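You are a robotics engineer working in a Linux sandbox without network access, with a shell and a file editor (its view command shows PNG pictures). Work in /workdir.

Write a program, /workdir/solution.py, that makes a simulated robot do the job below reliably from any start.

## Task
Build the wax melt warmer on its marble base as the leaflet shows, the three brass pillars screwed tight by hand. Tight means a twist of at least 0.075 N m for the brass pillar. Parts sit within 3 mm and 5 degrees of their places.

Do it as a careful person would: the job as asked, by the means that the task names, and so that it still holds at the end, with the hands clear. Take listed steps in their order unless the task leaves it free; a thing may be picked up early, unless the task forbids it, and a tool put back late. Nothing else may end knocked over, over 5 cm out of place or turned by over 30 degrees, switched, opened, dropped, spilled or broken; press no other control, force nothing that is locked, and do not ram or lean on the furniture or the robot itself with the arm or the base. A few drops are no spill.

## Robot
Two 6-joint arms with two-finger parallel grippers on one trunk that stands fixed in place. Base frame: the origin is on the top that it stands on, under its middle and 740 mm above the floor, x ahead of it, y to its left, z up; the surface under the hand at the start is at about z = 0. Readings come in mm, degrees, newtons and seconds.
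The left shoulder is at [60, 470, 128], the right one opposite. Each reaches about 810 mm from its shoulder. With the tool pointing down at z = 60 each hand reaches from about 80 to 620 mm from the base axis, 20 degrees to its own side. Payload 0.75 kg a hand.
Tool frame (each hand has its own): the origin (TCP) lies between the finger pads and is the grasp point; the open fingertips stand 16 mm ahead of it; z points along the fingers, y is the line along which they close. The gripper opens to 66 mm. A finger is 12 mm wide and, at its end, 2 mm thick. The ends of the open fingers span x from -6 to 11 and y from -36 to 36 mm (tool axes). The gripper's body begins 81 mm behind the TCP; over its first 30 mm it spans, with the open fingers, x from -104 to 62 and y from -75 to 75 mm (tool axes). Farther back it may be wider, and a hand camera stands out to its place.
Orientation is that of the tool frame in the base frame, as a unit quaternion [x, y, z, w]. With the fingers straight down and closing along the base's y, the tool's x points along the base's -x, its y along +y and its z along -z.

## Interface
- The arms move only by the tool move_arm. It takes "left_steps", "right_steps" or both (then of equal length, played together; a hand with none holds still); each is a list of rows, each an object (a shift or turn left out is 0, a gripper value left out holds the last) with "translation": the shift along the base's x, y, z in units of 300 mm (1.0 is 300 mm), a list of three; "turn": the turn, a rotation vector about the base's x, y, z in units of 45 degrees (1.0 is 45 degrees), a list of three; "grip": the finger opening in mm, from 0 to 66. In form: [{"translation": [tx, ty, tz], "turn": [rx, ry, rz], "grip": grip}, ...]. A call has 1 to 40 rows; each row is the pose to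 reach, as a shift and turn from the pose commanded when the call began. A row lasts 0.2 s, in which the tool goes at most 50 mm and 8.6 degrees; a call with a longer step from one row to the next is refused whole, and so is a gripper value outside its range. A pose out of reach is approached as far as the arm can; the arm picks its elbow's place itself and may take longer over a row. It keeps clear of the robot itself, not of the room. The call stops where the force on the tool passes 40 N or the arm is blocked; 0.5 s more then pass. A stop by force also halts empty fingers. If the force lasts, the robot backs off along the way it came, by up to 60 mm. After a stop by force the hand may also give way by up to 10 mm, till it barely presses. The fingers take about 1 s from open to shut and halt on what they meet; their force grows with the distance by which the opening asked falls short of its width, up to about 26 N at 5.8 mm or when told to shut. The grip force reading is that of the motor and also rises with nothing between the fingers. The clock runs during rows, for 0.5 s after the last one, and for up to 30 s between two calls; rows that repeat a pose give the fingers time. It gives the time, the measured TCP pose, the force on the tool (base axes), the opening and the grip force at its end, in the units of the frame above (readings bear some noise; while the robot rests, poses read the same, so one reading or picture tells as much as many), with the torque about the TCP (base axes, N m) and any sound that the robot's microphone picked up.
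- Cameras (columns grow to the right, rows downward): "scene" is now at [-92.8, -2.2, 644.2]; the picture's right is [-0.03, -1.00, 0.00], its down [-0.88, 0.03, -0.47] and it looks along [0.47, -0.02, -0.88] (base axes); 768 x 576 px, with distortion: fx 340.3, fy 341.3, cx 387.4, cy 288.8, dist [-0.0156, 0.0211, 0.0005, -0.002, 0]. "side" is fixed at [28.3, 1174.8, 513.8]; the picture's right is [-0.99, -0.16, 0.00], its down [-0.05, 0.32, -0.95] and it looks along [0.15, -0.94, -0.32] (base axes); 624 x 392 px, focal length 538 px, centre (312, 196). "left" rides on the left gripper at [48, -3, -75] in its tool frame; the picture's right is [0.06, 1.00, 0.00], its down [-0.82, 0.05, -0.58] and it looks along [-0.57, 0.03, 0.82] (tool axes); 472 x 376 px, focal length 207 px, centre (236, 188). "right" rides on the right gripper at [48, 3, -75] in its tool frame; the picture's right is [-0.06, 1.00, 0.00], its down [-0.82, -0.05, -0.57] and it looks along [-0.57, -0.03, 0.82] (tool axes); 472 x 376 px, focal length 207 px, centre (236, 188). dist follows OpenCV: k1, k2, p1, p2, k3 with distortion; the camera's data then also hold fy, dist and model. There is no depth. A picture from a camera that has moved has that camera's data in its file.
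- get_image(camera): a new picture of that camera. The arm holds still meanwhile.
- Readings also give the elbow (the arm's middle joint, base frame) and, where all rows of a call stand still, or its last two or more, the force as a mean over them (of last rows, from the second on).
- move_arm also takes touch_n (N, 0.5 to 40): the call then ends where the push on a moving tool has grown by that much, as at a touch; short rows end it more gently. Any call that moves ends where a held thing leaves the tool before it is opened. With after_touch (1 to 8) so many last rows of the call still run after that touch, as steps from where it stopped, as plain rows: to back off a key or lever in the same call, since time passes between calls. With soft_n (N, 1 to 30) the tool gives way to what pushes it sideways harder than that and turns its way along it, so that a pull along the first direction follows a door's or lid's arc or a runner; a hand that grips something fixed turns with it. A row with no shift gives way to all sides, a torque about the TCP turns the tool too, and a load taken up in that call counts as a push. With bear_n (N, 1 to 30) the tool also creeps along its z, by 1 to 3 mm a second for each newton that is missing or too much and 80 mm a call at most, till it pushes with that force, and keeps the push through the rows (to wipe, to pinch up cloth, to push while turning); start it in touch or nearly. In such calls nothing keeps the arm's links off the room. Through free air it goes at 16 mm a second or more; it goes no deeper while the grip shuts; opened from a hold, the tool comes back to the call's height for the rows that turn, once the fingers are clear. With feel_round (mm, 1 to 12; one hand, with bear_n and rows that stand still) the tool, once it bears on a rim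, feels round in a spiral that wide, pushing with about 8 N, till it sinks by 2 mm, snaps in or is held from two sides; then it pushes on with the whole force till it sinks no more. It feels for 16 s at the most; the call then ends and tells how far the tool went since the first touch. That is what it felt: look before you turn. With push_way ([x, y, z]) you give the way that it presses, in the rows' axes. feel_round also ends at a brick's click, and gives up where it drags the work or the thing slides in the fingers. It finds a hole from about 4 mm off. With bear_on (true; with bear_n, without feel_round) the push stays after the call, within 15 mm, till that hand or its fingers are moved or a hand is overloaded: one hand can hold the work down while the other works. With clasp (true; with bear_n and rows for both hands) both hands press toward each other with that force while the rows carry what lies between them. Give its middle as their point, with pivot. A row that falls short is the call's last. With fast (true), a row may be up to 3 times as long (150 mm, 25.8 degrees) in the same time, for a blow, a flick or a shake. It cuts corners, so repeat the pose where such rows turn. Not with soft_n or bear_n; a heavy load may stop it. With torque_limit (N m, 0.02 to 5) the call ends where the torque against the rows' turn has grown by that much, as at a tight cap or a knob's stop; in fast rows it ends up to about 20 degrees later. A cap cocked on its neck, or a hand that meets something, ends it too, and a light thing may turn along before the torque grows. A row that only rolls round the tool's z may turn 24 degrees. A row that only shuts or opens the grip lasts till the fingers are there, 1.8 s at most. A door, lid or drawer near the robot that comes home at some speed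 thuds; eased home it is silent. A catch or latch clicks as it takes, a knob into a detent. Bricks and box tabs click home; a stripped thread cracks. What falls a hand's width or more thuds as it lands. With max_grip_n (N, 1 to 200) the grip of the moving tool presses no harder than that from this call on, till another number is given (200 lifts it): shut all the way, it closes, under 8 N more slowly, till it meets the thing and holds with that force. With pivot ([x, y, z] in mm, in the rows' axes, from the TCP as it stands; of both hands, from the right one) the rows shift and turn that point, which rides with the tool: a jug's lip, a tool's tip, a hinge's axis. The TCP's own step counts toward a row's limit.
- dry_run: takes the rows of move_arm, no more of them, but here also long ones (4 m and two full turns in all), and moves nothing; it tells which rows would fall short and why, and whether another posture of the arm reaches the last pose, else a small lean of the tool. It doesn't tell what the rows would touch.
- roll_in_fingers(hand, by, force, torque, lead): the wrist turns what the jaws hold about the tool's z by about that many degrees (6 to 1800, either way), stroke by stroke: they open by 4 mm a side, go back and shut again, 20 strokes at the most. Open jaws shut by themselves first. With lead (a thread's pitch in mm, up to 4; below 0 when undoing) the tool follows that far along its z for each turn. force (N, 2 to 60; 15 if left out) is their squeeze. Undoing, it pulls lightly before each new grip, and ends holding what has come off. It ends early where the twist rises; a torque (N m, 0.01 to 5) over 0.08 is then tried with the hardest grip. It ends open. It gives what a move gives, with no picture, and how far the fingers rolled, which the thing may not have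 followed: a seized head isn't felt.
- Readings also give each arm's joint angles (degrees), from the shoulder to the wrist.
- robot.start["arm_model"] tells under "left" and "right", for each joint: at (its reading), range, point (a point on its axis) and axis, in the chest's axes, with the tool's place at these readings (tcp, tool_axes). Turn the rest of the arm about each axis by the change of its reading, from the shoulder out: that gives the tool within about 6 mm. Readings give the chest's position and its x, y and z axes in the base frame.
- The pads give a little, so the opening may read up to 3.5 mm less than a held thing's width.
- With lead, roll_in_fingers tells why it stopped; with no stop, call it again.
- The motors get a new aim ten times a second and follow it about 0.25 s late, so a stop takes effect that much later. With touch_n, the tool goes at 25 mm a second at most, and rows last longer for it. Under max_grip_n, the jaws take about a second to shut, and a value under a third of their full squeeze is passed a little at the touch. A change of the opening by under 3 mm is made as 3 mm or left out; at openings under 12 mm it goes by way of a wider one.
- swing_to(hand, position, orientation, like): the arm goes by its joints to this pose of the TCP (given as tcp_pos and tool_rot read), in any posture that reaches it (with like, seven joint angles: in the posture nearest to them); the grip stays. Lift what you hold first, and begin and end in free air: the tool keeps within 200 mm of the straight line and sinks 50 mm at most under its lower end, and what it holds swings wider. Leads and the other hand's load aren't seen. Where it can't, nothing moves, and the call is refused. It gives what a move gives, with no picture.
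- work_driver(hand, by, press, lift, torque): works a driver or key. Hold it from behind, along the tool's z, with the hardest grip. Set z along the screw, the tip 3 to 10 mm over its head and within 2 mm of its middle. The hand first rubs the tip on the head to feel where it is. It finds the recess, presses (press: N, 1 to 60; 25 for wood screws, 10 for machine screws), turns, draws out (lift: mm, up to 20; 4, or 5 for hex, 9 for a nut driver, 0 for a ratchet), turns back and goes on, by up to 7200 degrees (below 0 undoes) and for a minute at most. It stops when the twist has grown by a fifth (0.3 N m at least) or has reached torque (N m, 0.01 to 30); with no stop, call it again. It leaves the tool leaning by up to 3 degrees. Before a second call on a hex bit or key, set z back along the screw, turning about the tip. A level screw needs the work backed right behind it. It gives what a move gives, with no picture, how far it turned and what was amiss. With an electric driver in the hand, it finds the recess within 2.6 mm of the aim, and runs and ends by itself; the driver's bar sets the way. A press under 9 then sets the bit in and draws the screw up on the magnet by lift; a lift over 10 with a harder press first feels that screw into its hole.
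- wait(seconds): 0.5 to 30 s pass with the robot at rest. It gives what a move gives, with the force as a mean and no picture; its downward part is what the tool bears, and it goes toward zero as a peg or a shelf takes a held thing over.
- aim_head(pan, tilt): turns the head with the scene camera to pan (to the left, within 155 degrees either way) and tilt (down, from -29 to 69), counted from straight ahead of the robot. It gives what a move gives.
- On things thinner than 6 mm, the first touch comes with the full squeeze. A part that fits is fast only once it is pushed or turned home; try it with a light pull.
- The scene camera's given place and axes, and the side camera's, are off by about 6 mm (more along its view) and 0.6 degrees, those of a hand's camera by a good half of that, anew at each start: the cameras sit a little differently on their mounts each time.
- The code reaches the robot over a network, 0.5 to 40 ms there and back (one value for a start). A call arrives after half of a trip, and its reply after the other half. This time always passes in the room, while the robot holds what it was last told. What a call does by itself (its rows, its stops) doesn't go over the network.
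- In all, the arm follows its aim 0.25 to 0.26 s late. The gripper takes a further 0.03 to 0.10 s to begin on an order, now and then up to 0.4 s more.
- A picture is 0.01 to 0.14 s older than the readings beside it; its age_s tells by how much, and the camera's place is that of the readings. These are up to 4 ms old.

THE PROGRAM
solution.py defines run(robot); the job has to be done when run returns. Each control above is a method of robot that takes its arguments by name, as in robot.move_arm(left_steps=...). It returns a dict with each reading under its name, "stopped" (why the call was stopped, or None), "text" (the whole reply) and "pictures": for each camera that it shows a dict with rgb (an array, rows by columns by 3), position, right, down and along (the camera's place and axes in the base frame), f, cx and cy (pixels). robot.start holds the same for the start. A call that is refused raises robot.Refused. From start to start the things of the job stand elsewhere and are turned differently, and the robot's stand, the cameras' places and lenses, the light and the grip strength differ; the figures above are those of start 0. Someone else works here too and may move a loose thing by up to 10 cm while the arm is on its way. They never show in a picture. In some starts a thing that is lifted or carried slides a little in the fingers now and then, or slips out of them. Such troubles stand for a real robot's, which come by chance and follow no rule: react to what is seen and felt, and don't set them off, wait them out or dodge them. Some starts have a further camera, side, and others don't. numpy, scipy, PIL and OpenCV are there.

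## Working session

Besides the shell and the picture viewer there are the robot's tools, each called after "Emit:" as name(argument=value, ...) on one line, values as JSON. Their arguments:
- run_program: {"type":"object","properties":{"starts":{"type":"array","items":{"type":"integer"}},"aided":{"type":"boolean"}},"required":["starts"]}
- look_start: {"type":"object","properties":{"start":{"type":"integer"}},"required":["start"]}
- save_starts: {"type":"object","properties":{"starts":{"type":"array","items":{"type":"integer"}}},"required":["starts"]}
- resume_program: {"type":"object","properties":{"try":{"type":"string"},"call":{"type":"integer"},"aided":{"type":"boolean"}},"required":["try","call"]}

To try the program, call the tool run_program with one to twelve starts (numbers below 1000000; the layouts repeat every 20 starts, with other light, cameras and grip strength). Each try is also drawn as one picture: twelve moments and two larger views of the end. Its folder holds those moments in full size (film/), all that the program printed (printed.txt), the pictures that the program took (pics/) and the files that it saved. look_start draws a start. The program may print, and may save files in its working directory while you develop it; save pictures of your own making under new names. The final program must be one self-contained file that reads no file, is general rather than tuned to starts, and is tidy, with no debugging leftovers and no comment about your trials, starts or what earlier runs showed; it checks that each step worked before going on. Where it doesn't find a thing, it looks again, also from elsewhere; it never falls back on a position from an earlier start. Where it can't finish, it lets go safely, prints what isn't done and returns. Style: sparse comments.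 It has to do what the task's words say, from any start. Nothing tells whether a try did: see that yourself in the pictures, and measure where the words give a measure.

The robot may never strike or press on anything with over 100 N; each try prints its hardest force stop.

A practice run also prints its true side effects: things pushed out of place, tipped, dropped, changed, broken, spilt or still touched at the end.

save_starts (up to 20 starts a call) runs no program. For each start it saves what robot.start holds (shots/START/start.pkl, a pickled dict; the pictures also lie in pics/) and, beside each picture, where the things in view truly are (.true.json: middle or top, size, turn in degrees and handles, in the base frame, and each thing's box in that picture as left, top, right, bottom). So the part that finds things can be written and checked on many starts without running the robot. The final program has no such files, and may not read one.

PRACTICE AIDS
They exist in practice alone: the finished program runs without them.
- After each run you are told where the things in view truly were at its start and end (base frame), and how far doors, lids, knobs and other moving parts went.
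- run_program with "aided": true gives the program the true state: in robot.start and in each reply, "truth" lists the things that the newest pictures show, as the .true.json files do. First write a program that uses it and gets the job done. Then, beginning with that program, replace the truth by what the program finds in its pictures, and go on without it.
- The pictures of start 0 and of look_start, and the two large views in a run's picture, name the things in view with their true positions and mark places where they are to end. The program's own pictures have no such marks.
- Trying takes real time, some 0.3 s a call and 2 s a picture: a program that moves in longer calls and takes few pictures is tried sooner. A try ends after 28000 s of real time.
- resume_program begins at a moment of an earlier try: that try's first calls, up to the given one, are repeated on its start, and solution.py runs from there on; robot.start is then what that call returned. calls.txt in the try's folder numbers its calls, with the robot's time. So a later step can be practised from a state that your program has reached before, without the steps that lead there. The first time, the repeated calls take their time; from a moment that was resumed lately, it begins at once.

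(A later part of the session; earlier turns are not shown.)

```bash
cd /workdir && cat dbg.py xdrop.py build.sh; for s in 0 1 3; do echo "== $s"; grep -v "^left\|^right\|^chest\|^head\|^time\|^stops\|^      " runs/045_start$s/log.txt | tail -40 | cut -c1-220; done
```

```text
import pickle, sys
np.set_printoptions(suppress=True, linewidth=200, precision=1)
LOG = open('log.txt', 'w')
def log(*a): print(*a, file=LOG, flush=True)
def say(*a): log(*a); print(*a)
FITS, _fit, _send, _look = [], fit, Arm.send, Arm.look
def fit(view, model, T, sigma, reaches=(6, 4, 3, 2, 2), frame=None):
    r = _fit(view, model, T, sigma, reaches, frame)
    who = sys._getframe(1)
    if who.f_code.co_name not in ('find_on_table', 'find_leaflet', 'find_mount'):
        th = who.f_locals.get('thing'); name = th.name if th else ''
        FITS.append(dict(who=who.f_code.co_name.replace('refit', 'in_hand'), by=sys._getframe(2).f_code.co_name, name=name, rgb=view.rgb, f=view.f, c=view.c, cam=view.T.copy(), solids=list(view.solids), model=model, T0=T, T=r[0], sigma=sigma, frame=frame, share=r[1], count=r[2]))
        log('      fit%d' % (len(FITS) - 1), FITS[-1]['by'], who.f_code.co_name, name, '%.2f %d' % r[1:], gap(T, r[0]) if frame is None else gap(inv(frame) @ T, inv(frame) @ r[0]))
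    return r
def dump():
    import gzip
    class P(pickle.Pickler):
        def reducer_override(s, o):
            if isinstance(o, Piece): return dict, (dict(o.__dict__, pid=id(o)),)
            return NotImplemented
    with gzip.open('fits.pkl.gz', 'wb', 1) as f: P(f).dump(FITS)
    pickle.dump(MOVES, open('moves.pkl', 'wb'))
MOVES = []
def _logsend(self, commands, **o):
    c0, q0 = self.command.copy(), self.q.copy()
    try: return _send(self, commands, **o)
    finally:
        MOVES.append(dict(side=self.side, c0=c0, q0=q0, commands=np.array(commands), q=self.q.copy(), offset=self.offset.copy(), o=o, held=len(self.children), t=self.reply['time'], who=sys._getframe(3).f_code.co_name, force=self.reply[self.side + '_ft_force'], torque=self.reply[self.side + '_wrist_torque'], opening=self.opening))
        snd = {k: v for k, v in self.reply.items() if 'sound' in k or 'heard' in k}
        if any(snd.values()): say('  SOUND', now(self), snd)
Arm.send = _logsend
class Count:
    def __init__(s, robot, n=0): s.robot, s.n, s.start, s.Refused, s.last = robot, n, robot.start, robot.Refused, robot.start
    def __getattr__(s, name):
        def call(**k):
            s.last = getattr(s.robot, name)(**k); s.n += 1
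            return s.last
        return call
def checkpoint(J, tag):
    owners = J.all + J.arms
    st = dict(n=J.robot.n, things=[(owners.index(t.parent) if t.parent else None, t.local, t.lost) for t in J.all],
              arms=[{k: v for k, v in a.__dict__.items() if k not in ('robot', 'children')} for a in J.arms],
              job=dict(wall=J.wall, scenery=[(p.P, T) for p, T in J.scenery], head_shift=J.head_shift))
    pickle.dump(st, open('ck_%s.pkl' % tag, 'wb')); log('CK', tag, J.robot.n)
def restore(robot, path):
    st = pickle.load(open(path, 'rb'))
    class Dummy:
        start = pickle.load(open('/workdir/shots/0/start.pkl', 'rb'))
    J = Job(Dummy); J.robot = Count(robot, st['n']); owners = J.all + J.arms
    for a, d in zip(J.arms, st['arms']): d.pop('width'); a.__dict__.update(d); a.robot = J.robot
    for t in J.all: t.children = []
    for t, (p, L, *lost) in zip(J.all, st['things']):
        t.parent, t.local, t.lost = None if p is None else owners[p], L, any(lost)
        if t.parent: t.parent.children.append(t)
    J.wall = 700.; J.__dict__.update(st['job'])
    J.scenery = solids(LEAFLET, J.leaflet) if 'leaflet' in st['job'] else [(Piece(P), T) for P, T in J.scenery]
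    return J
def trace(cls, name, post):
    f = getattr(cls, name)
    def g(self, *a, **k):
        r = f(self, *a, **k); post(self, r, *a, **k); return r
    setattr(cls, name, g)
def now(a): return 't%d c%d f%d' % (a.reply['time'], a.robot.n, len(FITS))
HOPS = []
trace(Job, 'pick', lambda J, r, arm, thing, grasp: log(' pick', now(arm), arm.side[0], thing.name, 'tilt %d' % round(lean(grasp)), 'open', arm.opening, gap(inv(grasp), thing.local)))
trace(Job, 'place', lambda J, r, arm, thing, parent, seat, depth: log(' place', now(arm), thing.name))
_move = Arm.move
def _m(self, *g, **k):
    r = _move(self, *g, **k); fr = sys._getframe(1)
    if fr.f_code.co_name == '_drop': fr = fr.f_back
    if fr.f_code.co_name == 'place' and k.get('free') is False:
        L = fr.f_locals; log('   down', L['aside'], L['dz'], gap(np.eye(4), inv(L['target']()) @ L['thing'].T), self.reply[self.side+'_ft_force'])
        if L['dz'] == presses(L['thing'], L['depth'])[0][0]: HOPS.append(L['thing'].name.split()[-1][:3])
    return r
Arm.move = _m
_inh = Job.in_hand
def _i(self, view, arm, pressed):
    t = arm.children[0]; before = t.local
    _inh(self, view, arm, pressed); g = gap(before, t.local)
    if norm(g[:3]) > 3 or norm(g[3:]) > 2.5: say('  SLID', now(arm), arm.children[0].name, g)
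Job.in_hand = _i
_cs = crown_shift
def crown_shift(view, pillar, across):
    r = _cs(view, pillar, across); log('      crown', r, '%.2f' % np.corrcoef(pillar.crown, view.relief(apply(pillar.T @ flat(0, 0, r), CROWN)))[0, 1]); return r
def _seated(J, r, arm, thing):
    f = FITS[-1]; log(' seated', r, thing.name, '%.2f' % f['share'], gap(f['T0'], f['T']))
trace(Job, 'seated', _seated)
def _twist(arm, r, *a, **k):
    if 'torque_limit' in k: log('   twist', now(arm), arm.side[0], 'tilt %d' % lean(arm.T), k['torque_limit'], 'by %.0f' % (arm.q[5] - arm.q5), 'STOP' if not r else '', arm.opening)
    arm.q5 = arm.q[5]
trace(Arm, 'roll', _twist); trace(Arm, 'follow', _twist)
TURNS = []
trace(Job, 'screw', lambda J, r, pillar: (TURNS.append(round(pillar.turned)), log(' screwed', pillar.turned, J.base.T[:2, 3], '%.1f' % heading(J.base.T[:, 0]))))
trace(Job, 'find', lambda J, r, thing: say('  FOUND', thing.name, thing.T[:3, 3], thing.parent and thing.parent.name))
_rec = Job.recover
def _r(self):
    a = max(self.arms, key=lambda a: a.reply['time'])
    say('  TROUBLE', now(a), str(sys.exc_info()[1])[:110], a.opening, a.T[:3, 3]); log(a.reply['text']); _rec(self)
Job.recover = _r
RESUME = None
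def run(robot):
    J = restore(robot, '/workdir/runs/%s/ck_%d.pkl' % RESUME) if RESUME else Job(Count(robot))
    try:
        for i, (name, step) in enumerate(J.steps()):
            if RESUME and i < RESUME[1]: continue
            if i: checkpoint(J, i)
            step()
            if not i: log([a.offset for a in J.arms], J.head_shift, [t.name for t in J.all if t.lost])
    except Failure as e: say('FAILURE', name, e)
    finally:
        try: J.finish()
        finally: print(' '.join(HOPS), TURNS); dump()
_bm = best_match
def best_match(views, model, poses, shifts, blur, count=1):
    r = _bm(views, model, poses, shifts, blur, count)
    if model is PANE_FACE:
        v = views[0]
        FITS.append(dict(who='plumb', by='plumb', name='face', rgb=v.rgb, f=v.f, c=v.c, cam=v.T.copy(), solids=list(v.solids), model=model, T0=poses[len(poses) // 2], T=r[1], sigma=0, frame=None, share=r[0], count=0))
        HOPS.append('%.2f' % r[0])
    return r

import gzip
RNG, DROPPED, EXAMS = None, {}, []
DROPS = dict(holder=0, light=0, plate=0, dish=0, wax=0, pillar=3)
LAST = 6
_mv = Arm.move
def _drop(self, *goals, **k):
    global RNG
    t = self.children[0] if self.children else None
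    if t and t.body and sys._getframe(1).f_code.co_name == 'cross' and sys._getframe(3).f_code.co_name == 'place':
        key = ([n for n, b in BODIES.items() if b is t.body] + ['pillar'])[0]
        RNG = RNG or np.random.default_rng(int(abs(t.T[0, 3] * 1000)))
        if DROPPED.get(key, 0) < DROPS[key]:
            DROPPED[key] = DROPPED.get(key, 0) + 1
            poses = [T for a, b in zip((self.T, *goals), goals) for T in self.path(a, b, k['speed'])]
            far = np.array([norm(gap(T, goals[-1])[:2]) for T in poses])
            i = int(np.argmax(far <= (RNG.uniform(15, 100) if RNG.random() < 0.5 else RNG.uniform(0.1, 1) * far[0]))); i = max(i, 2)
            self.follow(poses[:i + 1]); tilt = 0
            if RNG.random() < 0.25 and key not in ('plate', 'pillar'):
                tilt = RNG.uniform(30, 50); T = raised(self.T, 25) @ pose(ry(-tilt), [0, 0, 0])
                if self.reaches(T): _mv(self, T)
                else: tilt = 0
            log('DROP', key, t.T[:3, 3].round(), 'to go %d' % far[i], 'tilt %d' % tilt)
            self.grip(66); _mv(self, raised(self.T, 35)); self.grip(0)
            return _mv(self, *goals[-2:], **k)
    return _mv(self, *goals, **k)
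Arm.move = _drop
_loc = locate
def locate(views, thing, points, room):
    r = _loc(views, thing, points, room); J = sys._getframe(1).f_locals['self']
    tr = [t for t in J.robot.last.get('truth') or [] if all(w in t['name'] for w in thing.name.split())]
    c = apply(r[1], UP * thing.height / 2)
    log('  EXAM', len(EXAMS), thing.name.split()[-1], '%.2f' % r[0], c.round(), 'tilt %d' % np.degrees(np.arccos(np.clip(r[1][2, 2], -1, 1))), [((np.array(t['centre']) + J.head_shift * 0 - c).round(), t['tilt']) for t in tr])
    EXAMS.append(dict(name=thing.name, points=points, room=room.__dict__, truth=tr, T=r[1], score=r[0], views=[dict(rgb=v.rgb, f=v.f, c=v.c, cam=v.T.copy(), solids=[(dict(p.__dict__), T) for p, T in v.solids], model=[]) for v in views]))
    pickle.dump(EXAMS, gzip.open('exams.pkl.gz', 'wb', 1))
    return r
def _rt(J, r, thing):
    if r[1]: log('  RIGHT', '%d' % r[0], r[1].side[0], 'tilts %d %d' % (lean(r[2]), lean(r[3])))
trace(Job, 'righting', _rt)

_say = say
def say(*a):
    (_say if a[0] == 'FAILURE' or 'force' in str(a) else log)(*a)

_steps = Job.steps
Job.steps = lambda J: _steps(J)[:LAST]
#!/bin/sh
cd /workdir
cat src/*.py > core.py
cat core.py "$@" > solution.py
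== 0
[array([-0.2,  0.2,  0.2,  1.5, -1.6,  1.8]), array([ 1.5,  0.3,  0.4, -3.6, -3.4, -2.1])] [-0.8  1.2  0. ] []
CK 1 30
 pick t111 c38 f25 l teal holder tilt 0 open 45.0 [ 0.7  0.   0.  -0.1  0.1  0.2]
   down (0, 0) -3 [ 0.1 -0.2 -0.1 -0.3 -0.2 -0. ] [0.8, -3.1, 1.9]
 place t124 c44 f33 teal holder
 seated True teal holder 0.92 [ 0.1 -0.1  0.1  0.4 -0.7  0. ]
CK 2 47
 pick t148 c55 f38 r night light tilt 0 open 37.1 [-0.6 -0.1 -1.2  0.1 -0.2 -0. ]
   down (0, 0) -3 [0.4 1.  0.4 0.2 0.2 0.1] [0.1, 1.5, 6.1]
 place t162 c64 f46 night light
 seated True night light 1.00 [0.5 0.4 1.1 0.8 0.5 0. ]
CK 3 67
 pick t186 c76 f51 r brass pillar tilt 8 open 13.1 [ 0.8  0.   1.3 -0.   0.1 -0. ]
DROP pillar [ 294. -167.   80.] to go 192 tilt 0
  TROUBLE t197 c82 f51 the brass pillar has left the fingers 0.0 [293.   31.7 131.7]
 seated False brass pillar 0.27 [ 0.8 -1.   0.5  0.9 -1.2 -0. ]
  EXAM 0 pillar 0.16 [408. 155.  32.] tilt 100 [(array([-122., -320.,   27.]), 0), (array([ -72., -314.,   27.]), 0), (array([ -22., -309.,   27.]), 0)]
  EXAM 1 pillar 0.15 [409. 180.  12.] tilt 90 [(array([-123., -345.,   47.]), 0), (array([ -73., -339.,   47.]), 0), (array([ -23., -334.,   47.]), 0)]
  EXAM 2 pillar 0.17 [302. 160.  34.] tilt 89 [(array([ -16., -325.,   25.]), 0), (array([  34., -319.,   25.]), 0), (array([  84., -314.,   25.]), 0)]
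  EXAM 3 pillar 0.16 [304. 152.  36.] tilt 119 [(array([ -18., -317.,   23.]), 0), (array([  32., -311.,   23.]), 0), (array([  82., -306.,   23.]), 0)]
  EXAM 4 pillar 0.15 [403. 195.  40.] tilt 80 [(array([-117., -360.,   19.]), 0), (array([ -67., -354.,   19.]), 0), (array([ -17., -349.,   19.]), 0)]
  EXAM 5 pillar 0.12 [415. 164.  12.] tilt 91 [(array([-129., -329.,   47.]), 0), (array([ -79., -323.,   47.]), 0), (array([ -29., -318.,   47.]), 0)]
  EXAM 6 pillar 0.13 [367. 154.  12.] tilt 89 [(array([ -81., -319.,   47.]), 0), (array([ -31., -313.,   47.]), 0), (array([  19., -308.,   47.]), 0)]
  EXAM 7 pillar 0.05 [365. 162.   3.] tilt 90 [(array([ -79., -327.,   56.]), 0), (array([ -29., -321.,   56.]), 0), (array([  21., -316.,   56.]), 0)]
  EXAM 8 pillar 0.34 [ 343. -160.   58.] tilt 0 [(array([-57.,  -5.,   2.]), 0), (array([-7.,  1.,  2.]), 0), (array([43.,  6.,  2.]), 0)]
  RIGHT 8 r tilts 0 0
 pick t520 c163 f63 r brass pillar tilt 0 open 13.1 [ 0.6  0.  -1.  -0.   0.1  0. ]
  TROUBLE t520 c163 f63 'Arm' object has no attribute 'name' 13.1 [ 345.2 -157.3   94.5]
DROP pillar [ 341. -159.  144.] to go 45 tilt 0
  SOUND t524 c165 f63 {'heard': 'thud'}
  TROUBLE t531 c169 f63 the brass pillar has left the fingers 0.0 [ 297.1 -160.9  125.2]
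== 1
[array([-0.5,  0.2,  0.3,  1.6,  0.9, -3.5]), array([ 1.1,  0.3, -0.1, -2.7,  0.5, -1.3])] [ -4.9 -11.    0. ] []
CK 1 30
 pick t117 c40 f26 l teal holder tilt 0 open 45.0 [ 1.8 -0.1  0.4  0.2  0.3 -0.2]
   down (0, 0) -3 [-0.1 -0.1 -0.8 -0.5 -0.1 -0.2] [1.9, -2.2, 6.9]
 place t131 c47 f34 teal holder
 seated True teal holder 0.95 [ 0.1  0.3 -0.3  0.1 -0.2  0. ]
CK 2 50
 pick t154 c59 f39 l night light tilt 0 open 37.0 [ 1.8  0.1 -0.1 -0.2  0.3  0.2]
   down (0, 0) -3 [-0.  -0.4  1.1 -0.4 -0.4 -0.2] [-1.7, 1.0, 7.0]
 place t164 c65 f47 night light
 seated True night light 0.98 [ 0.1  0.3  0.1  0.4  1.  -0. ]
CK 3 68
 pick t195 c83 f53 l brass pillar tilt 8 open 13.0 [-2.4  0.   1.4  0.  -0.4  0. ]
DROP pillar [375.   3.  47.] to go 91 tilt 0
  TROUBLE t204 c89 f53 the brass pillar has left the fingers 0.0 [311.5  69.2 127.4]
 seated False brass pillar 0.00 [ 0.  0.  0.  0. -0.  0.]
  EXAM 0 pillar 0.27 [266. -44.   8.] tilt 90 [(array([-7., 20., -1.]), 90), (array([159.,  45.,  51.]), 0), (array([209.,  38.,  51.]), 0)]
  EXAM 1 pillar 0.36 [255. -24.   8.] tilt 88 [(array([ 4.,  0., -1.]), 90), (array([170.,  25.,  51.]), 0), (array([220.,  18.,  51.]), 0)]
  RIGHT 46 r tilts 30 50
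 pick t305 c120 f65 r brass pillar tilt 58 open 13.0 [ 0.   0.  -0.9 -0.  -0.3 -0. ]
  TROUBLE t305 c120 f65 'Arm' object has no attribute 'name' 13.0 [245.6  -6.4  35.5]
DROP pillar [331. -25.  52.] to go 28 tilt 0
  TROUBLE t320 c126 f65 the brass pillar has left the fingers 0.0 [364.7   7.  115.9]
== 3
  RIGHT 117 r tilts 50 40
  TROUBLE t528 c191 f87 the brass pillar has left the fingers 9.5 [401.3  36.   34.4]
  EXAM 6 pillar 0.20 [387.  73.  38.] tilt 70 [(array([-29.,   6.,  33.]), 0), (array([ -62., -199.,   21.]), 0), (array([ -12., -200.,   21.]), 0)]
  EXAM 7 pillar 0.25 [398.  50.  25.] tilt 89 [(array([-40.,  29.,  46.]), 0), (array([ -73., -176.,   34.]), 0), (array([ -23., -177.,   34.]), 0)]
  RIGHT 124 r tilts 50 40
  TROUBLE t620 c216 f87 the fingers missed the brass pillar 32.5 [402.3  35.9  75.4]
  EXAM 8 pillar 0.21 [387.  73.  38.] tilt 70 [(array([-29.,   6.,  33.]), 0), (array([ -62., -199.,   21.]), 0), (array([ -12., -200.,   21.]), 0)]
  EXAM 9 pillar 0.26 [398.  50.  25.] tilt 89 [(array([-40.,  29.,  46.]), 0), (array([ -73., -176.,   34.]), 0), (array([ -23., -177.,   34.]), 0)]
  RIGHT 124 r tilts 50 40
  TROUBLE t711 c240 f87 the fingers missed the brass pillar 32.5 [401.7  37.7  73. ]
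  EXAM 10 pillar 0.20 [387.  74.  38.] tilt 70 [(array([-29.,   5.,  33.]), 0), (array([ -62., -200.,   21.]), 0), (array([ -12., -201.,   21.]), 0)]
  EXAM 11 pillar 0.26 [398.  50.  25.] tilt 89 [(array([-40.,  29.,  46.]), 0), (array([ -73., -176.,   34.]), 0), (array([ -23., -177.,   34.]), 0)]
  RIGHT 124 r tilts 50 40
  TROUBLE t805 c265 f87 the fingers missed the brass pillar 32.5 [402.1  37.7  78. ]
  EXAM 12 pillar 0.20 [387.  74.  38.] tilt 70 [(array([-29.,   5.,  33.]), 0), (array([ -62., -200.,   21.]), 0), (array([ -12., -201.,   21.]), 0)]
  EXAM 13 pillar 0.26 [398.  50.  25.] tilt 89 [(array([-40.,  29.,  46.]), 0), (array([ -73., -176.,   34.]), 0), (array([ -23., -177.,   34.]), 0)]
  RIGHT 124 r tilts 50 40
  TROUBLE t896 c289 f87 the fingers missed the brass pillar 32.5 [402.1  36.7  72.1]
  EXAM 14 pillar 0.19 [388.  73.  38.] tilt 70 [(array([-30.,   6.,  33.]), 0), (array([ -63., -199.,   21.]), 0), (array([ -13., -200.,   21.]), 0)]
  EXAM 15 pillar 0.25 [398.  50.  25.] tilt 89 [(array([-40.,  29.,  46.]), 0), (array([ -73., -176.,   34.]), 0), (array([ -23., -177.,   34.]), 0)]
  RIGHT 124 r tilts 50 40
  TROUBLE t988 c314 f87 the fingers missed the brass pillar 32.5 [402.3  36.5  75.5]
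  EXAM 16 pillar 0.20 [388.  74.  38.] tilt 70 [(array([-30.,   5.,  33.]), 0), (array([ -63., -200.,   21.]), 0), (array([ -13., -201.,   21.]), 0)]
  EXAM 17 pillar 0.26 [399.  50.  25.] tilt 89 [(array([-41.,  29.,  46.]), 0), (array([ -74., -176.,   34.]), 0), (array([ -24., -177.,   34.]), 0)]
  RIGHT 112 r tilts 50 40
  TROUBLE t1079 c338 f87 the fingers missed the brass pillar 32.5 [400.4  35.9  72.6]
  EXAM 18 pillar 0.20 [387.  74.  38.] tilt 70 [(array([-29.,   5.,  33.]), 0), (array([ -62., -200.,   21.]), 0), (array([ -12., -201.,   21.]), 0)]
  EXAM 19 pillar 0.26 [398.  50.  25.] tilt 89 [(array([-40.,  29.,  46.]), 0), (array([ -73., -176.,   34.]), 0), (array([ -23., -177.,   34.]), 0)]
  RIGHT 124 r tilts 50 40
  TROUBLE t1173 c362 f87 the fingers missed the brass pillar 32.5 [401.1  36.6  74.2]
  EXAM 20 pillar 0.21 [387.  74.  38.] tilt 70 [(array([-29.,   5.,  33.]), 0), (array([ -62., -200.,   21.]), 0), (array([ -12., -201.,   21.]), 0)]
  EXAM 21 pillar 0.26 [398.  50.  25.] tilt 89 [(array([-40.,  29.,  46.]), 0), (array([ -73., -176.,   34.]), 0), (array([ -23., -177.,   34.]), 0)]
  RIGHT 124 r tilts 50 40
  TROUBLE t1263 c386 f87 the fingers missed the brass pillar 32.5 [401.2  36.9  72.5]
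  EXAM 22 pillar 0.20 [387.  74.  38.] tilt 70 [(array([-29.,   5.,  33.]), 0), (array([ -62., -200.,   21.]), 0), (array([ -12., -201.,   21.]), 0)]
  EXAM 23 pillar 0.26 [398.  50.  25.] tilt 89 [(array([-40.,  29.,  46.]), 0), (array([ -73., -176.,   34.]), 0), (array([ -23., -177.,   34.]), 0)]
  RIGHT 124 r tilts 50 40
  TROUBLE t1353 c410 f87 the fingers missed the brass pillar 32.5 [402.   36.   74.3]
FAILURE pillar 1 screwed tight the fingers missed the brass pillar
  TROUBLE t1353 c410 f87 None 32.5 [402.   36.   74.3]
```

```bash
cd /workdir && ls runs | sed 's/_start.*//' | sort | uniq -c | tr '\n' ' '; for f in $(grep -l "left the fingers" runs/0{2[0-9],30,37,43}_start*/log.txt 2>/dev/null); do if ! grep -q "^DROP" $f; then echo "== $f"; grep -v "^left\|^right\|^chest\|^head\|^time\|^stops\|^      " $f | grep -B2 -A3 "left the fingers" | cut -c1-170 | head -14; fi; done
```

```text
      1 002       1 003       2 004       1 005       1 006       2 007       1 008       1 009       1 010       1 011       1 012       1 013       1 014       1 015       1 016       1 017       2 018       1 019       6 020       1 021       1 022       1 023       4 024       6 025       1 026      10 027       8 028      12 029      12 030       2 031       1 032       1 033       1 034       1 035       3 036      12 037       6 038       1 039       1 040       4 041       1 042      12 043       1 044       3 045 
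```

```bash
cd /workdir && cat src/e_scene.py; sed -n 1,80p src/c_models.py
```

```text
# ---- The table as the head camera sees it ----

CELL = 3.0
TABLE = np.stack(np.meshgrid(np.arange(30, 690, CELL), np.arange(-590, 590, CELL), [0.0], indexing="ij"), -1)[:, :, 0]
WORKPLACE = (TABLE[..., 0] >= 60) & (abs(TABLE[..., 1]) <= 560)


def find_leaflet(view):
    _, T = max((search(view, LEAFLET, flat(520, y), 150, 5, range(-16, 17, 4), blur=2.5) for y in (-100, 50, 200)),
               key=score_of)
    return fit(view, LEAFLET, T, [10, 10, 0.1, 0.01, 0.01, 4])[0]


def open_table(view):
    """The cells of the workplace that no known thing covers in this picture."""
    covered = np.zeros(view.rgb.shape[:2], np.uint8)
    for piece, T in view.solids:
        cv2.fillConvexPoly(covered, silhouette(view, apply(T, piece.P))[1].round().astype(np.int32), 1)
    uv = view.pixels(TABLE)
    return WORKPLACE & view.framed(uv) & (sample(cv2.dilate(covered, np.ones((5, 5))).astype(np.float32), uv) == 0)


def table_colours(view, free):
    """Log brightness, red over green and green over blue of each cell, against the bare table's."""
    logs = np.log(cv2.GaussianBlur(view.rgb.astype(np.float32), (0, 0), 0.7) + 12)
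    r, g, b = (sample(logs[..., c], view.pixels(TABLE)) for c in range(3))
    colours = np.stack([(r + g + b) / 3, r - g, g - b], -1)
    return colours - np.median(colours[free], 0)


def blobs(marks, size):
    """The strongest patches of about this radius among the table's cells, as (strength, point)."""
    marks, width = marks.astype(np.float32), size / CELL
    spots = cv2.GaussianBlur(marks, (0, 0), 0.6 * width) - cv2.GaussianBlur(marks, (0, 0), 1.5 * width)
    peaks = (spots == cv2.dilate(spots, np.ones((13, 13)))) & (spots > max(0.03, 0.25 * spots.max()))
    return sorted(zip(spots[peaks], TABLE[peaks]), key=score_of, reverse=True)[:4]


def arrivals(view, before, size):
    """Spots where something that is not the bare table has come since the picture before."""
    free = open_table(view)
    now, then = (table_colours(v, free) * [1, 2, 2] for v in (view, before))
    change = np.minimum(norm(now - then, axis=-1), norm(now, axis=-1)) * WORKPLACE
    return [spot for strength, spot in blobs(np.clip(change / 0.2 - 0.3, 0, 1), size) if strength > 0.1]


def coloured(view, colour):
    """How nearly each open cell of the workplace has this colour."""
    free = open_table(view)
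    off = (table_colours(view, free) - colour) / ([0.25, 0.05, 0.05] + np.abs(colour) * [0, 0.25, 0.15])
    return np.exp(-(off ** 2).sum(-1) / 2) * free


def nearer(view, spot, z):
    """The point at this height that the camera sees in front of a spot on the table."""
    return spot + (view.T[:3, 3] - spot) * z / view.T[2, 3]


def find_tubes(view):
    """Room for the next job's tubes, 60 to 100 high, whose walls mirror the table so that only their mouths show."""
    return [Piece(np.vstack([lathe((26, 0), (26, z), at=nearer(view, spot, z)[:2], n=12) for z in (60, 100)]))
            for strength, spot in blobs(coloured(view, (-0.65, -0.08, -0.15)), 20) if strength > 0.15]


def find_on_table(view, thing):
    """The best match for a thing among the spots that have its colour and size, with its score."""
    model, best = thing.assembly(), (0.0, None)
    for strength, spot in blobs(coloured(view, thing.colour), thing.size):
        T = flat(*nearer(view, spot, min(thing.height, 18))[:2])
        T = search(view, model, T, 57 if thing.period else 18, 3, thing.yaws(6))[1]
        T = fit(view, model, T, [4, 4, 0.1, 0.01, 0.01, 4 if thing.period else 0.01], (3, 2, 2))[0]
        score = search(view, model, T, 0, 1, blur=1.0)[0] * min(1.0, strength / 0.25) ** 0.5
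        score *= 0.5 ** sum(norm(T[:2, 3] - p) < 30 for p in thing.not_at)
        best = max(best, (score, T), key=score_of)
    return best


def locate(views, thing, points, room):
    """The best (score, pose) for a round thing that rests, in any attitude, near one of these points."""
    middle, hull = flat(0, 0, thing.height / 2), thing.hull()

    def spun(T, turn):
        return T @ middle @ pose(rot(turn), [0, 0, 0]) @ inv(middle)

    def rated(poses, shifts, blur):
        score, T = best_match(views, thing.body, poses, shifts, blur, 30)
        lowest = apply(T, hull)[:, 2].min()
        support = min(lowest, room.clearance(T, as_balls(hull)))
        return score - (0.03 if lowest < 5 else 0.008) * max(0, abs(support) - 2 * blur), T

    def attitudes(point, tilts, count):
        return [pose(rz(a) @ ry(tilt), point) @ inv(middle) for tilt in tilts
                for a in np.linspace(0, 360, max(1, round(count * np.sin(np.radians(tilt)))), endpoint=False)]

    def refined(found, stages):
        for keep, turn, step, blur in stages:
            spins, shifts = box({-turn, 0, turn}, {-turn, 0, turn}, [0]), grid(2 * step, step, np.arange(-2, 3) * step)
            kept = sorted(found, key=score_of)[-keep:]
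            found = [rated([spun(T, spin) for spin in spins], shifts, blur) for _, T in kept]
        return max(found, key=score_of)

    def way_up(T):
        return sum(best_match([view], thing.body, [T], grid(2, 0.5) @ view.T[:3, :3].T, 1.0, 60)[0] for view in views)

    lying = [raised(T, -apply(T, hull)[:, 2].min()) for T in attitudes(points[0], (0, 90, 180), 36)]
    stages = [(4, 3, 1.5, 1.5), (2, 1, 1, 1.2)] if thing.model is PILLAR else [(4, 0, 1, 1.2)]
    score, T = refined([rated([T], grid(27, 3), 2) for T in lying], stages)
    if room.clearance(np.eye(4), as_balls(points)) < thing.size + 10:
        centre = points.mean(0)
        shifts = np.vstack([point - centre + grid(16, 4, (-4, 0, 4)) for point in points])
        shifts = np.unique(np.round(shifts / 4), axis=0) * 4
        perched = refined([rated([T], shifts, 2.5) for T in attitudes(centre, range(0, 181, 30), 12)],
                          [(12, 10, 2, 2), (5, 6, 1.5, 1.5), (2, 3, 1, 1.2)])
        score, T = perched if perched[0] > score + 0.02 else (score, T)
    return score, max(T, spun(T, [0, 180, 0]), key=way_up)


def make_things():
    wood, white = (-0.75, 0.19, 0.14), (0.08, -0.08, -0.18)
    things = dict(base=Thing("marble base", BASE, white, 70, 120),
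                  stand=Thing("pane stand", STAND, wood, 50, 180),
                  block=Thing("pillar block", BLOCK, wood, 25, 180),
                  plate=Thing("top plate", PLATE, (-0.96, -0.1, -0.24), 68, 120, width=55.5, grip=23),
                  holder=Thing("teal holder", HOLDER, (-0.45, -0.62, -0.23), 23, width=46, grip=26),
                  light=Thing("night light", LIGHT, (-0.45, 0.75, -0.11), 18, width=38, grip=24.5, force=10),
                  dish=Thing("melt dish", DISH, white, 30, width=60, grip=25),
                  wax=Thing("wax melt", WAX, (-0.2, 0.21, -0.73), 17, width=33, grip=26.5, force=10))
    for name, body in BODIES.items():
        things[name].body = body
    for hole, slot in zip(HOLES, SLOTS):
        Thing("brass pillar", PILLAR, (-0.4, 0.2, 0.6), 8, width=14, grip=75, body=ROD).put(hole, things["block"])
        Thing("amber pane", PANE, (-0.6, 0.47, 0.45), 30, 180, width=3, grip=62).put(slot, things["stand"])
    return things


# ---- The things, each with its origin in the middle of its underside ----

DECK, SLOT_R, STUD_R = 18.0, 39.0, 56.0
THIRDS = (0, 120, 240)
HOLES, SLOTS = ([flat(0, y, z) for y in (-50, 0, 50)] for z in (6, 10))
STUDS = [flat(0, 0, 0, a) @ flat(STUD_R, 0, DECK + 3) for a in THIRDS]
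CHANNELS = [flat(0, 0, 0, a + 60) @ flat(SLOT_R, 0, DECK, 90) for a in THIRDS]
STUD_DEPTH, CHANNEL_DEPTH, HOLE_DEPTH, SLOT_DEPTH = 7.0, 12.0, 16.0, 14.0
SCREW_GRIP = 59.0


def rim(r, z, tint, sign=1, at=(0, 0), n=48):
    return Piece(lathe((r, z), at=at, n=n), tint, sign, solid=False)


def sector(r0, r1, z0, z1, angle):
    section = box((r0, r1 / np.cos(np.radians(15))), [0], (z0, z1))
    return np.vstack([section @ rz(angle + a).T for a in (-15, 15)])


BASE = ([Piece(box((SLOT_R - 4.5, SLOT_R + 4.5), (-37, 37), (DECK, 30)) @ rz(a + 60).T, "brass") for a in THIRDS]
        + [Piece(lathe((26.75, DECK), (26.75, 23.2)), "brass", halo=-1.5),
           Piece(lathe((70, 0), (70, DECK - 1.3), (68.7, DECK)), "marble", halo=-1.5),
           Piece(lathe((24.6, 23.2)), "brass", -1, False, within=lathe((23.6, DECK)))])
HOLDER = [rim(22.5, 26, "teal"), Piece(lathe((23, 0), (23, 25.5)), halo=0.2)]
LIGHT = [rim(17.9, 16, "red"), Piece(lathe((19, 0), (19, 16)), halo=0.2)]
PILLAR = [Piece(lathe((6.5, 0), (6.5, 95), n=24), "brass", halo=1.0), Piece(lathe((3, 95), (3, 101), (1, 105), n=8))]
CROWN = lathe(*[(r, z) for z in range(86, 105) for r in (1, 2.5, 4, 5.5) if r < 3 or z < 96], n=10)
PANE = [Piece(box((-33.7, 33.7), (-1.5, 1.5), (0, 76)), "amber")]
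PANE_CORNERS = np.array([[x + d * step, y, z] for x, z, step in ((-33.7, 76, -1.2), (33.7, 76, 0.6), (33.7, 0, 1.2))
                         for d in (-3, -1.5, -0.6, 0.6, 1.5, 3) for y in (-3.3, -0.5, 0.5, 3.3)])
PANE_FACE = [Piece(PANE[0].P, "amber", heights=(16, 80))]
LEANING_PANE = [Piece(PANE[0].P, halo=2.0)]
PIN_HOLES = [rim(3.9, 5.8, "hole", 1, rz(a)[:2, 0] * STUD_R, 16) for a in THIRDS]
SECTORS = [Piece(sector(25.5, r, 0, z, a), halo=0) for r, z in ((67, 5), (27, 16.5)) for a in range(0, 360, 30)]
PLATE = [Piece(lathe((67.3, 0), (67.3, 5)), "black", solid=False), rim(24.85, 16.5, "white", -1)] + PIN_HOLES + SECTORS
DISH = [rim(30, 22.4, "china"), Piece(lathe((24, 0), (30, 6.5), (30, 22)), halo=-0.5)]
WAX = [Piece(lathe((15.5, 0), (16.6, 17.6), (9, 20)), "purple")]
COLLAR = Piece(lathe((27.75, 5), (27.75, 16.5)), "any", halo=-3, heights=(6, 20))
# The round things as they show from any side, for when they have fallen.
BODIES = dict(holder=[Piece(lathe((23, 0), (23, 26)), "teal", halo=1), rim(19.3, 26, "black")],
              light=[Piece(LIGHT[1].P, "white", halo=0.2), LIGHT[0], rim(19, 0, "any"), rim(19, 16, "any")],
              dish=[Piece(DISH[1].P, "china", halo=-0.5), DISH[0], rim(27, 22.4, "black"), rim(24, 0, "china")],
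              plate=PLATE[:2] + SECTORS[:12] + [COLLAR], wax=WAX)
ROD = [PILLAR[0], Piece(PILLAR[1].P, "brass")]
BLOCK = [Piece(box((-20.7, 20.7), (-74.8, 74.8), (0, 22)), "wood", halo=-1)]
STAND = ([Piece(box((-45, 45), (-75, 75), (0, 10)), "wood", halo=-1)]
         + [Piece(box((-40, 40), (-6, 6), (0, SLOT_DEPTH)), halo=0).at(slot) for slot in SLOTS])
LEAFLET = [Piece(np.array([[x, y, z] for y in (-210, 210) for x, z in ((0, 0), (193, 265), (196, 263), (4, 0))]),
                 "white", heights=(-1, 70))]
WALL = [Piece(box((0, 200), (-1500, 1500), (0, 900)))]
FINGER = np.array([[17.09, 21.69, -31.04], [7.7, 0.66, 15.85], [-1.62, -0.07, 13.88], [-22.1, 5.66, -42.42],
                   [19, 45, -50], [19, 45, -66], [-30, 8, -66], [-30, 45, -66]])
ROBOT = ([Piece(lathe((105, 0), (105, 20), at=(60, y), n=12)) for y in (-470, 470)]
         + [Piece(lathe((70, 0), (70, 150), at=(60, y), n=12)) for y in (-470, 470)]
         + [Piece(np.vstack([lathe((50, 0), (50, 80), n=12), lathe((25, 640), at=(-150, 0), n=12)]))])


def fingers(opening):
    return [Piece((FINGER + [0, opening / 2, 0]) * [1, side, 1], halo=1.0) for side in (1, -1)]


def finger_edges(opening):
    return [Piece(piece.P[:4], "black", solid=False, heights=(-25, 20)) for piece in fingers(opening)]


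def hand_balls(opening):
    """Balls (x, y, z, radius) that cover the hand, in the tool frame."""
    finger = [(2, 2, 11, 5), (2, 5, 0, 8), (7, 11, -20, 9), (-9, 9, -20, 9), (10, 20, -45, 12), (-14, 18, -45, 12),
              (8, 28, -70, 14), (-14, 28, -70, 14)]
    balls = [(x, side * (y + opening / 2), z, r) for x, y, z, r in finger for side in (1, -1)]
    balls += [(x, y, -98, 18) for x in (-15, 15) for y in (-50, -25, 0, 25, 50)]
    return np.array(balls + [(48, 0, -78, 14), (-88, 10, -110, 19), (-88, -10, -110, 19), (-55, 0, -125, 22),
                             (0, 0, -145, 45), (0, 0, -200, 45)], float)


class Thing:
    """A thing that stands on the table, sits on another thing or is held by an arm."""
```

```bash
cd /workdir && ls runs/043_start72 runs/030_start4* | head -60; for f in runs/0{27,28,29,30,37,43}_start*/log.txt; do if grep -q "left the fingers" $f && ! grep -q "^DROP" $f; then echo "== $f"; grep -v "^left\|^right\|^chest\|^head\|^time\|^stops\|^      " $f | grep -B2 -A3 "left the fingers" | cut -c1-170 | head -14; fi; done
```

```text
runs/030_start43:
calls.txt
ck_1.pkl
ck_10.pkl
ck_11.pkl
ck_2.pkl
ck_3.pkl
ck_4.pkl
ck_5.pkl
ck_6.pkl
ck_7.pkl
ck_8.pkl
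ck_9.pkl
film
film.png
fits.pkl.gz
log.txt
moves.pkl
pics
printed.txt
solution.py

runs/030_start44:
calls.txt
ck_1.pkl
ck_10.pkl
ck_11.pkl
ck_2.pkl
ck_3.pkl
ck_4.pkl
ck_5.pkl
ck_6.pkl
ck_7.pkl
ck_8.pkl
ck_9.pkl
film
film.png
fits.pkl.gz
log.txt
moves.pkl
pics
printed.txt
solution.py

runs/030_start45:
calls.txt
ck_1.pkl
ck_2.pkl
film
film.png
fits.pkl.gz
log.txt
moves.pkl
pics
printed.txt
solution.py

runs/030_start46:
calls.txt
ck_1.pkl
```

```bash
cd /workdir && for f in runs/0{27,28,29,30,37,43}_start*/log.txt; do if grep -q "TROUBLE" $f && ! grep -q "^DROP" $f; then n=$(grep "TROUBLE" $f | grep -vc None); if [ $n -gt 0 ]; then echo "== $f"; grep "TROUBLE\|FOUND\|SOUND" $f | grep -v " None " | cut -c1-130 | head -6; fi; fi; done
```

```text
== runs/027_start20/log.txt
  TROUBLE t515 c297 f92 the amber pane needs another grasp 10.7 [263.2 -26.6 136.3]
== runs/027_start21/log.txt
  TROUBLE t580 c323 f116 the top plate has moved 65.9 [ 395.4 -148.7   57.5]
== runs/027_start23/log.txt
  TROUBLE t700 c381 f129 the top plate does not sit right 10.8 [351.9  57.7 241.7]
== runs/027_start24/log.txt
  TROUBLE t169 c70 f31 the brass pillar has moved 31.9 [367.4 -76.5 151.5]
  TROUBLE t633 c349 f116 the top plate has moved 66.0 [ 365.7 -202.6   58.6]
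== runs/027_start30/log.txt
  TROUBLE t646 c361 f121 the top plate has moved 65.9 [ 313.2 -189.9   55.1]
== runs/027_start31/log.txt
  TROUBLE t678 c333 f102 the amber pane needs another grasp 10.9 [366.7  15.4 136.1]
  TROUBLE t841 c413 f140 the top plate does not sit right 63.3 [390.8  43.4 244.3]
  TROUBLE t930 c472 f158 the top plate does not go in 54.9 [409.6  20.4 147.9]
  TROUBLE t994 c515 f174 the top plate does not go in 54.9 [408.2  21.7 147.7]
  TROUBLE t1057 c557 f190 the top plate does not go in 54.9 [406.9  23.9 145.5]
  TROUBLE t1078 c569 f197 the top plate needs another grasp 63.8 [206.  -74.   61.2]
== runs/027_start36/log.txt
  TROUBLE t603 c336 f110 the amber pane does not go in 2.3 [350.6 118.1  85. ]
  TROUBLE t676 c375 f134 the amber pane does not go in 2.3 [345.2 107.6  89.3]
  TROUBLE t753 c412 f158 the amber pane does not go in 2.3 [357.  128.4  87.7]
  TROUBLE t826 c450 f182 the amber pane does not go in 1.9 [422.6 113.5  88. ]
  TROUBLE t896 c487 f206 the amber pane does not go in 1.9 [421.7 113.7  88.4]
  TROUBLE t968 c527 f230 the amber pane does not go in 1.9 [421.6 113.9  89.8]
== runs/028_start31/log.txt
  TROUBLE t697 c336 f104 the amber pane needs another grasp 10.9 [374.7  10.6 135.7]
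== runs/028_start34/log.txt
  TROUBLE t171 c66 f33 the pillar block is not where it was 32.2 [ 275.2 -157.8  154.1]
  FOUND pillar block [ 223.1 -162.4    0. ] None
  TROUBLE t212 c86 f34 the pillar block is not where it was 32.2 [ 276.6 -156.9  154.3]
  FOUND pillar block [ 276.  -156.5    0. ] None
  TROUBLE t256 c106 f35 the pillar block is not where it was 32.2 [ 326.9 -151.1  153.6]
  FOUND pillar block [ 276.1 -157.2    0. ] None
== runs/028_start36/log.txt
  TROUBLE t117 c40 f12 stopped in row 15 (left hand): the held thing left the tool; the commanded pose is now the measured one 0.0
  FOUND teal holder [310.7 439.9   0. ] None
  TROUBLE t684 c369 f136 the top plate does not sit right 10.6 [383.2 112.7 248.9]
  TROUBLE t721 c392 f150 the top plate does not sit right 63.8 [387.  112.5 243.9]
  TROUBLE t754 c414 f162 the top plate does not sit right 63.5 [387.6 112.6 243.8]
  TROUBLE t786 c435 f174 the top plate does not sit right 63.5 [386.7 113.4 245.4]
== runs/028_start38/log.txt
  TROUBLE t740 c385 f132 the amber pane needs another grasp 10.7 [372.3  25.7 135.1]
== runs/028_start39/log.txt
  TROUBLE t658 c352 f118 the top plate is not where it was 65.9 [ 284.6 -198.3   56.5]
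  FOUND top plate [ 369.6 -231.7    0. ] None
== runs/029_start11/log.txt
  TROUBLE t105 c32 f25 the teal holder has moved 65.9 [577.  378.4  70.4]
  TROUBLE t690 c328 f131 the amber pane needs another grasp 10.9 [372.5  14.1 135.4]
== runs/029_start14/log.txt
  TROUBLE t238 c112 f78 the brass pillar or its place has moved 13.0 [293.   21.7 118.9]
  TROUBLE t594 c334 f147 the amber pane needs another grasp 10.8 [275.4 -14.7 135.9]
  TROUBLE t737 c395 f181 the top plate has moved 66.0 [ 283.1 -282.    58.1]
  TROUBLE t797 c419 f199 the melt dish is not where it was 65.8 [443.8   1.3  57.4]
  FOUND melt dish [429.4 -90.7   0. ] None
== runs/029_start17/log.txt
  TROUBLE t638 c337 f148 the top plate has moved 66.0 [ 267.7 -245.    56.8]
== runs/029_start19/log.txt
  TROUBLE t135 c50 f38 the night light is not where it was 56.9 [200.   31.7  58.8]
  FOUND night light [175.7 119.3   0. ] None
== runs/029_start34/log.txt
  TROUBLE t529 c296 f117 the amber pane needs another grasp 10.9 [264.8 -32.7 138.1]
== runs/029_start40/log.txt
  TROUBLE t521 c289 f119 the amber pane needs another grasp 10.9 [261.6 -21.8 133.2]
  TROUBLE t655 c344 f153 the top plate is not where it was 65.6 [ 123.8 -242.3   59.2]
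  FOUND top plate [ 156.1 -193.5    0. ] None
== runs/029_start41/log.txt
  TROUBLE t640 c345 f154 the top plate has moved 65.9 [ 393.5 -154.    56.3]
  TROUBLE t697 c368 f172 the melt dish has moved 65.9 [482.7 108.5  64.8]
== runs/029_start42/log.txt
  TROUBLE t171 c78 f58 the teal holder does not go in 45.1 [365.6 -57.5  48.6]
  TROUBLE t218 c114 f90 the teal holder does not go in 45.1 [364.8 -57.2  48.4]
  TROUBLE t237 c127 f97 the teal holder needs another grasp 54.1 [200.  -41.3  67.4]
== runs/030_start43/log.txt
  TROUBLE t107 c38 f26 stopped in row 8 (left hand): the held thing left the tool; the commanded pose is now the measured one 0.0 
  FOUND teal holder [381.7 439.1   0. ] None
  TROUBLE t664 c353 f160 stopped in row 8 (right hand): the held thing left the tool; the commanded pose is now the measured one 0
  FOUND top plate [ 146.3 -232.7    0. ] None
  SOUND t739 c389 f180 {'heard': 'thud'}
  TROUBLE t739 c389 f180 stopped in row 9 (right hand): the held thing left the tool; the commanded pose is now the measured one 0
== runs/030_start44/log.txt
  TROUBLE t638 c335 f150 the top plate is not where it was 66.0 [ 368.8 -198.2   55.7]
  FOUND top plate [ 292.4 -189.4    0. ] None
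  TROUBLE t659 c341 f157 the top plate has moved 65.8 [ 291.2 -184.4   55.3]
== runs/030_start45/log.txt
  TROUBLE t144 c54 f38 stopped in row 26 (left hand): the held thing left the tool; the commanded pose is now the measured one 16.
  FOUND night light [340.2  98.6   0. ] None
  TROUBLE t198 c80 f53 the night light is not where it was 56.0 [337.   98.   56.8]
  FOUND night light [343.6  59.5   0. ] None
== runs/030_start48/log.txt
  TROUBLE t611 c319 f144 the top plate has moved 66.0 [ 352.2 -218.7   57.2]
== runs/030_start51/log.txt
  TROUBLE t666 c316 f131 the amber pane needs another grasp 10.9 [372.6  19.7 134.2]
== runs/030_start54/log.txt
  TROUBLE t547 c308 f120 the amber pane needs another grasp 10.8 [268.1 -33.5 136.3]
== runs/037_start55/log.txt
  TROUBLE t104 c33 f25 the teal holder is not where it was 65.9 [420.7 222.2  67.7]
  FOUND teal holder [334.3 209.8   0. ] None
== runs/037_start56/log.txt
  TROUBLE t752 c386 f174 the melt dish is not where it was 63.9 [ 438.5 -126.8   61.9]
  FOUND melt dish [ 495.1 -164.4    0. ] None
== runs/037_start58/log.txt
  TROUBLE t669 c330 f128 the amber pane needs another grasp 66.0 [413.9  11.3 130.8]
  TROUBLE t899 c430 f185 stopped in row 6 (right hand): the held thing left the tool; the commanded pose is now the measured one 0
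  FOUND melt dish [ 610.7 -276.3    0. ] None
== runs/037_start60/log.txt
  TROUBLE t528 c290 f124 the amber pane needs another grasp 66.0 [310.4 -33.6 132.5]
  TROUBLE t773 c400 f200 the wax melt is not where it was 51.0 [312.5 278.7  61.8]
  FOUND wax melt [259.7 347.6   0. ] None
== runs/037_start61/log.txt
  TROUBLE t678 c363 f156 the top plate has moved 65.6 [ 394.2 -141.4   53.9]
== runs/037_start62/log.txt
  TROUBLE t649 c336 f152 the top plate has moved 65.6 [ 294.9 -355.1   59.1]
  TROUBLE t698 c359 f170 the melt dish has moved 66.0 [ 461.8 -273.    62.7]
  TROUBLE t701 c361 f173 the melt dish has moved 66.0 [ 439.1 -278.5   64.9]
  TROUBLE t712 c368 f176 stopped in row 7 (right hand): the held thing left the tool; the commanded pose is now the measured one 0
  FOUND melt dish [ 407.1 -284.5    0. ] None
== runs/037_start64/log.txt
  TROUBLE t112 c33 f25 the teal holder is not where it was 66.0 [449.5 361.4  68.4]
  FOUND teal holder [470.8 265.7   0. ] None
== runs/037_start66/log.txt
  TROUBLE t137 c50 f38 the night light is not where it was 56.9 [216.4 456.1  60.1]
  FOUND night light [269.  422.8   0. ] None
== runs/043_start70/log.txt
  TROUBLE t713 c362 f153 the melt dish is not where it was 63.5 [ 475.1 -164.2   64.4]
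  FOUND melt dish [ 410.6 -213.9    0. ] None
== runs/043_start71/log.txt
  TROUBLE t730 c339 f131 the amber pane needs another grasp 65.7 [423.2  30.  132.5]
== runs/043_start72/log.txt
  TROUBLE t300 c144 f73 stopped in row 7 (right hand): the held thing left the tool; the commanded pose is now the measured one 0.
  FOUND brass pillar [424.5 -82.2   5.3] pillar block
== runs/043_start74/log.txt
  TROUBLE t568 c310 f119 the amber pane needs another grasp 66.0 [315.2 -35.4 130.2]
== runs/043_start75/log.txt
  TROUBLE t652 c349 f144 the top plate has moved 66.0 [ 160.  -313.2   59.2]
== runs/043_start77/log.txt
  TROUBLE t100 c33 f25 the teal holder has moved 66.0 [483.  373.7  69.6]
== runs/043_start78/log.txt
  TROUBLE t857 c411 f162 the top plate has moved 65.8 [ 265.4 -233.8   56.6]
```

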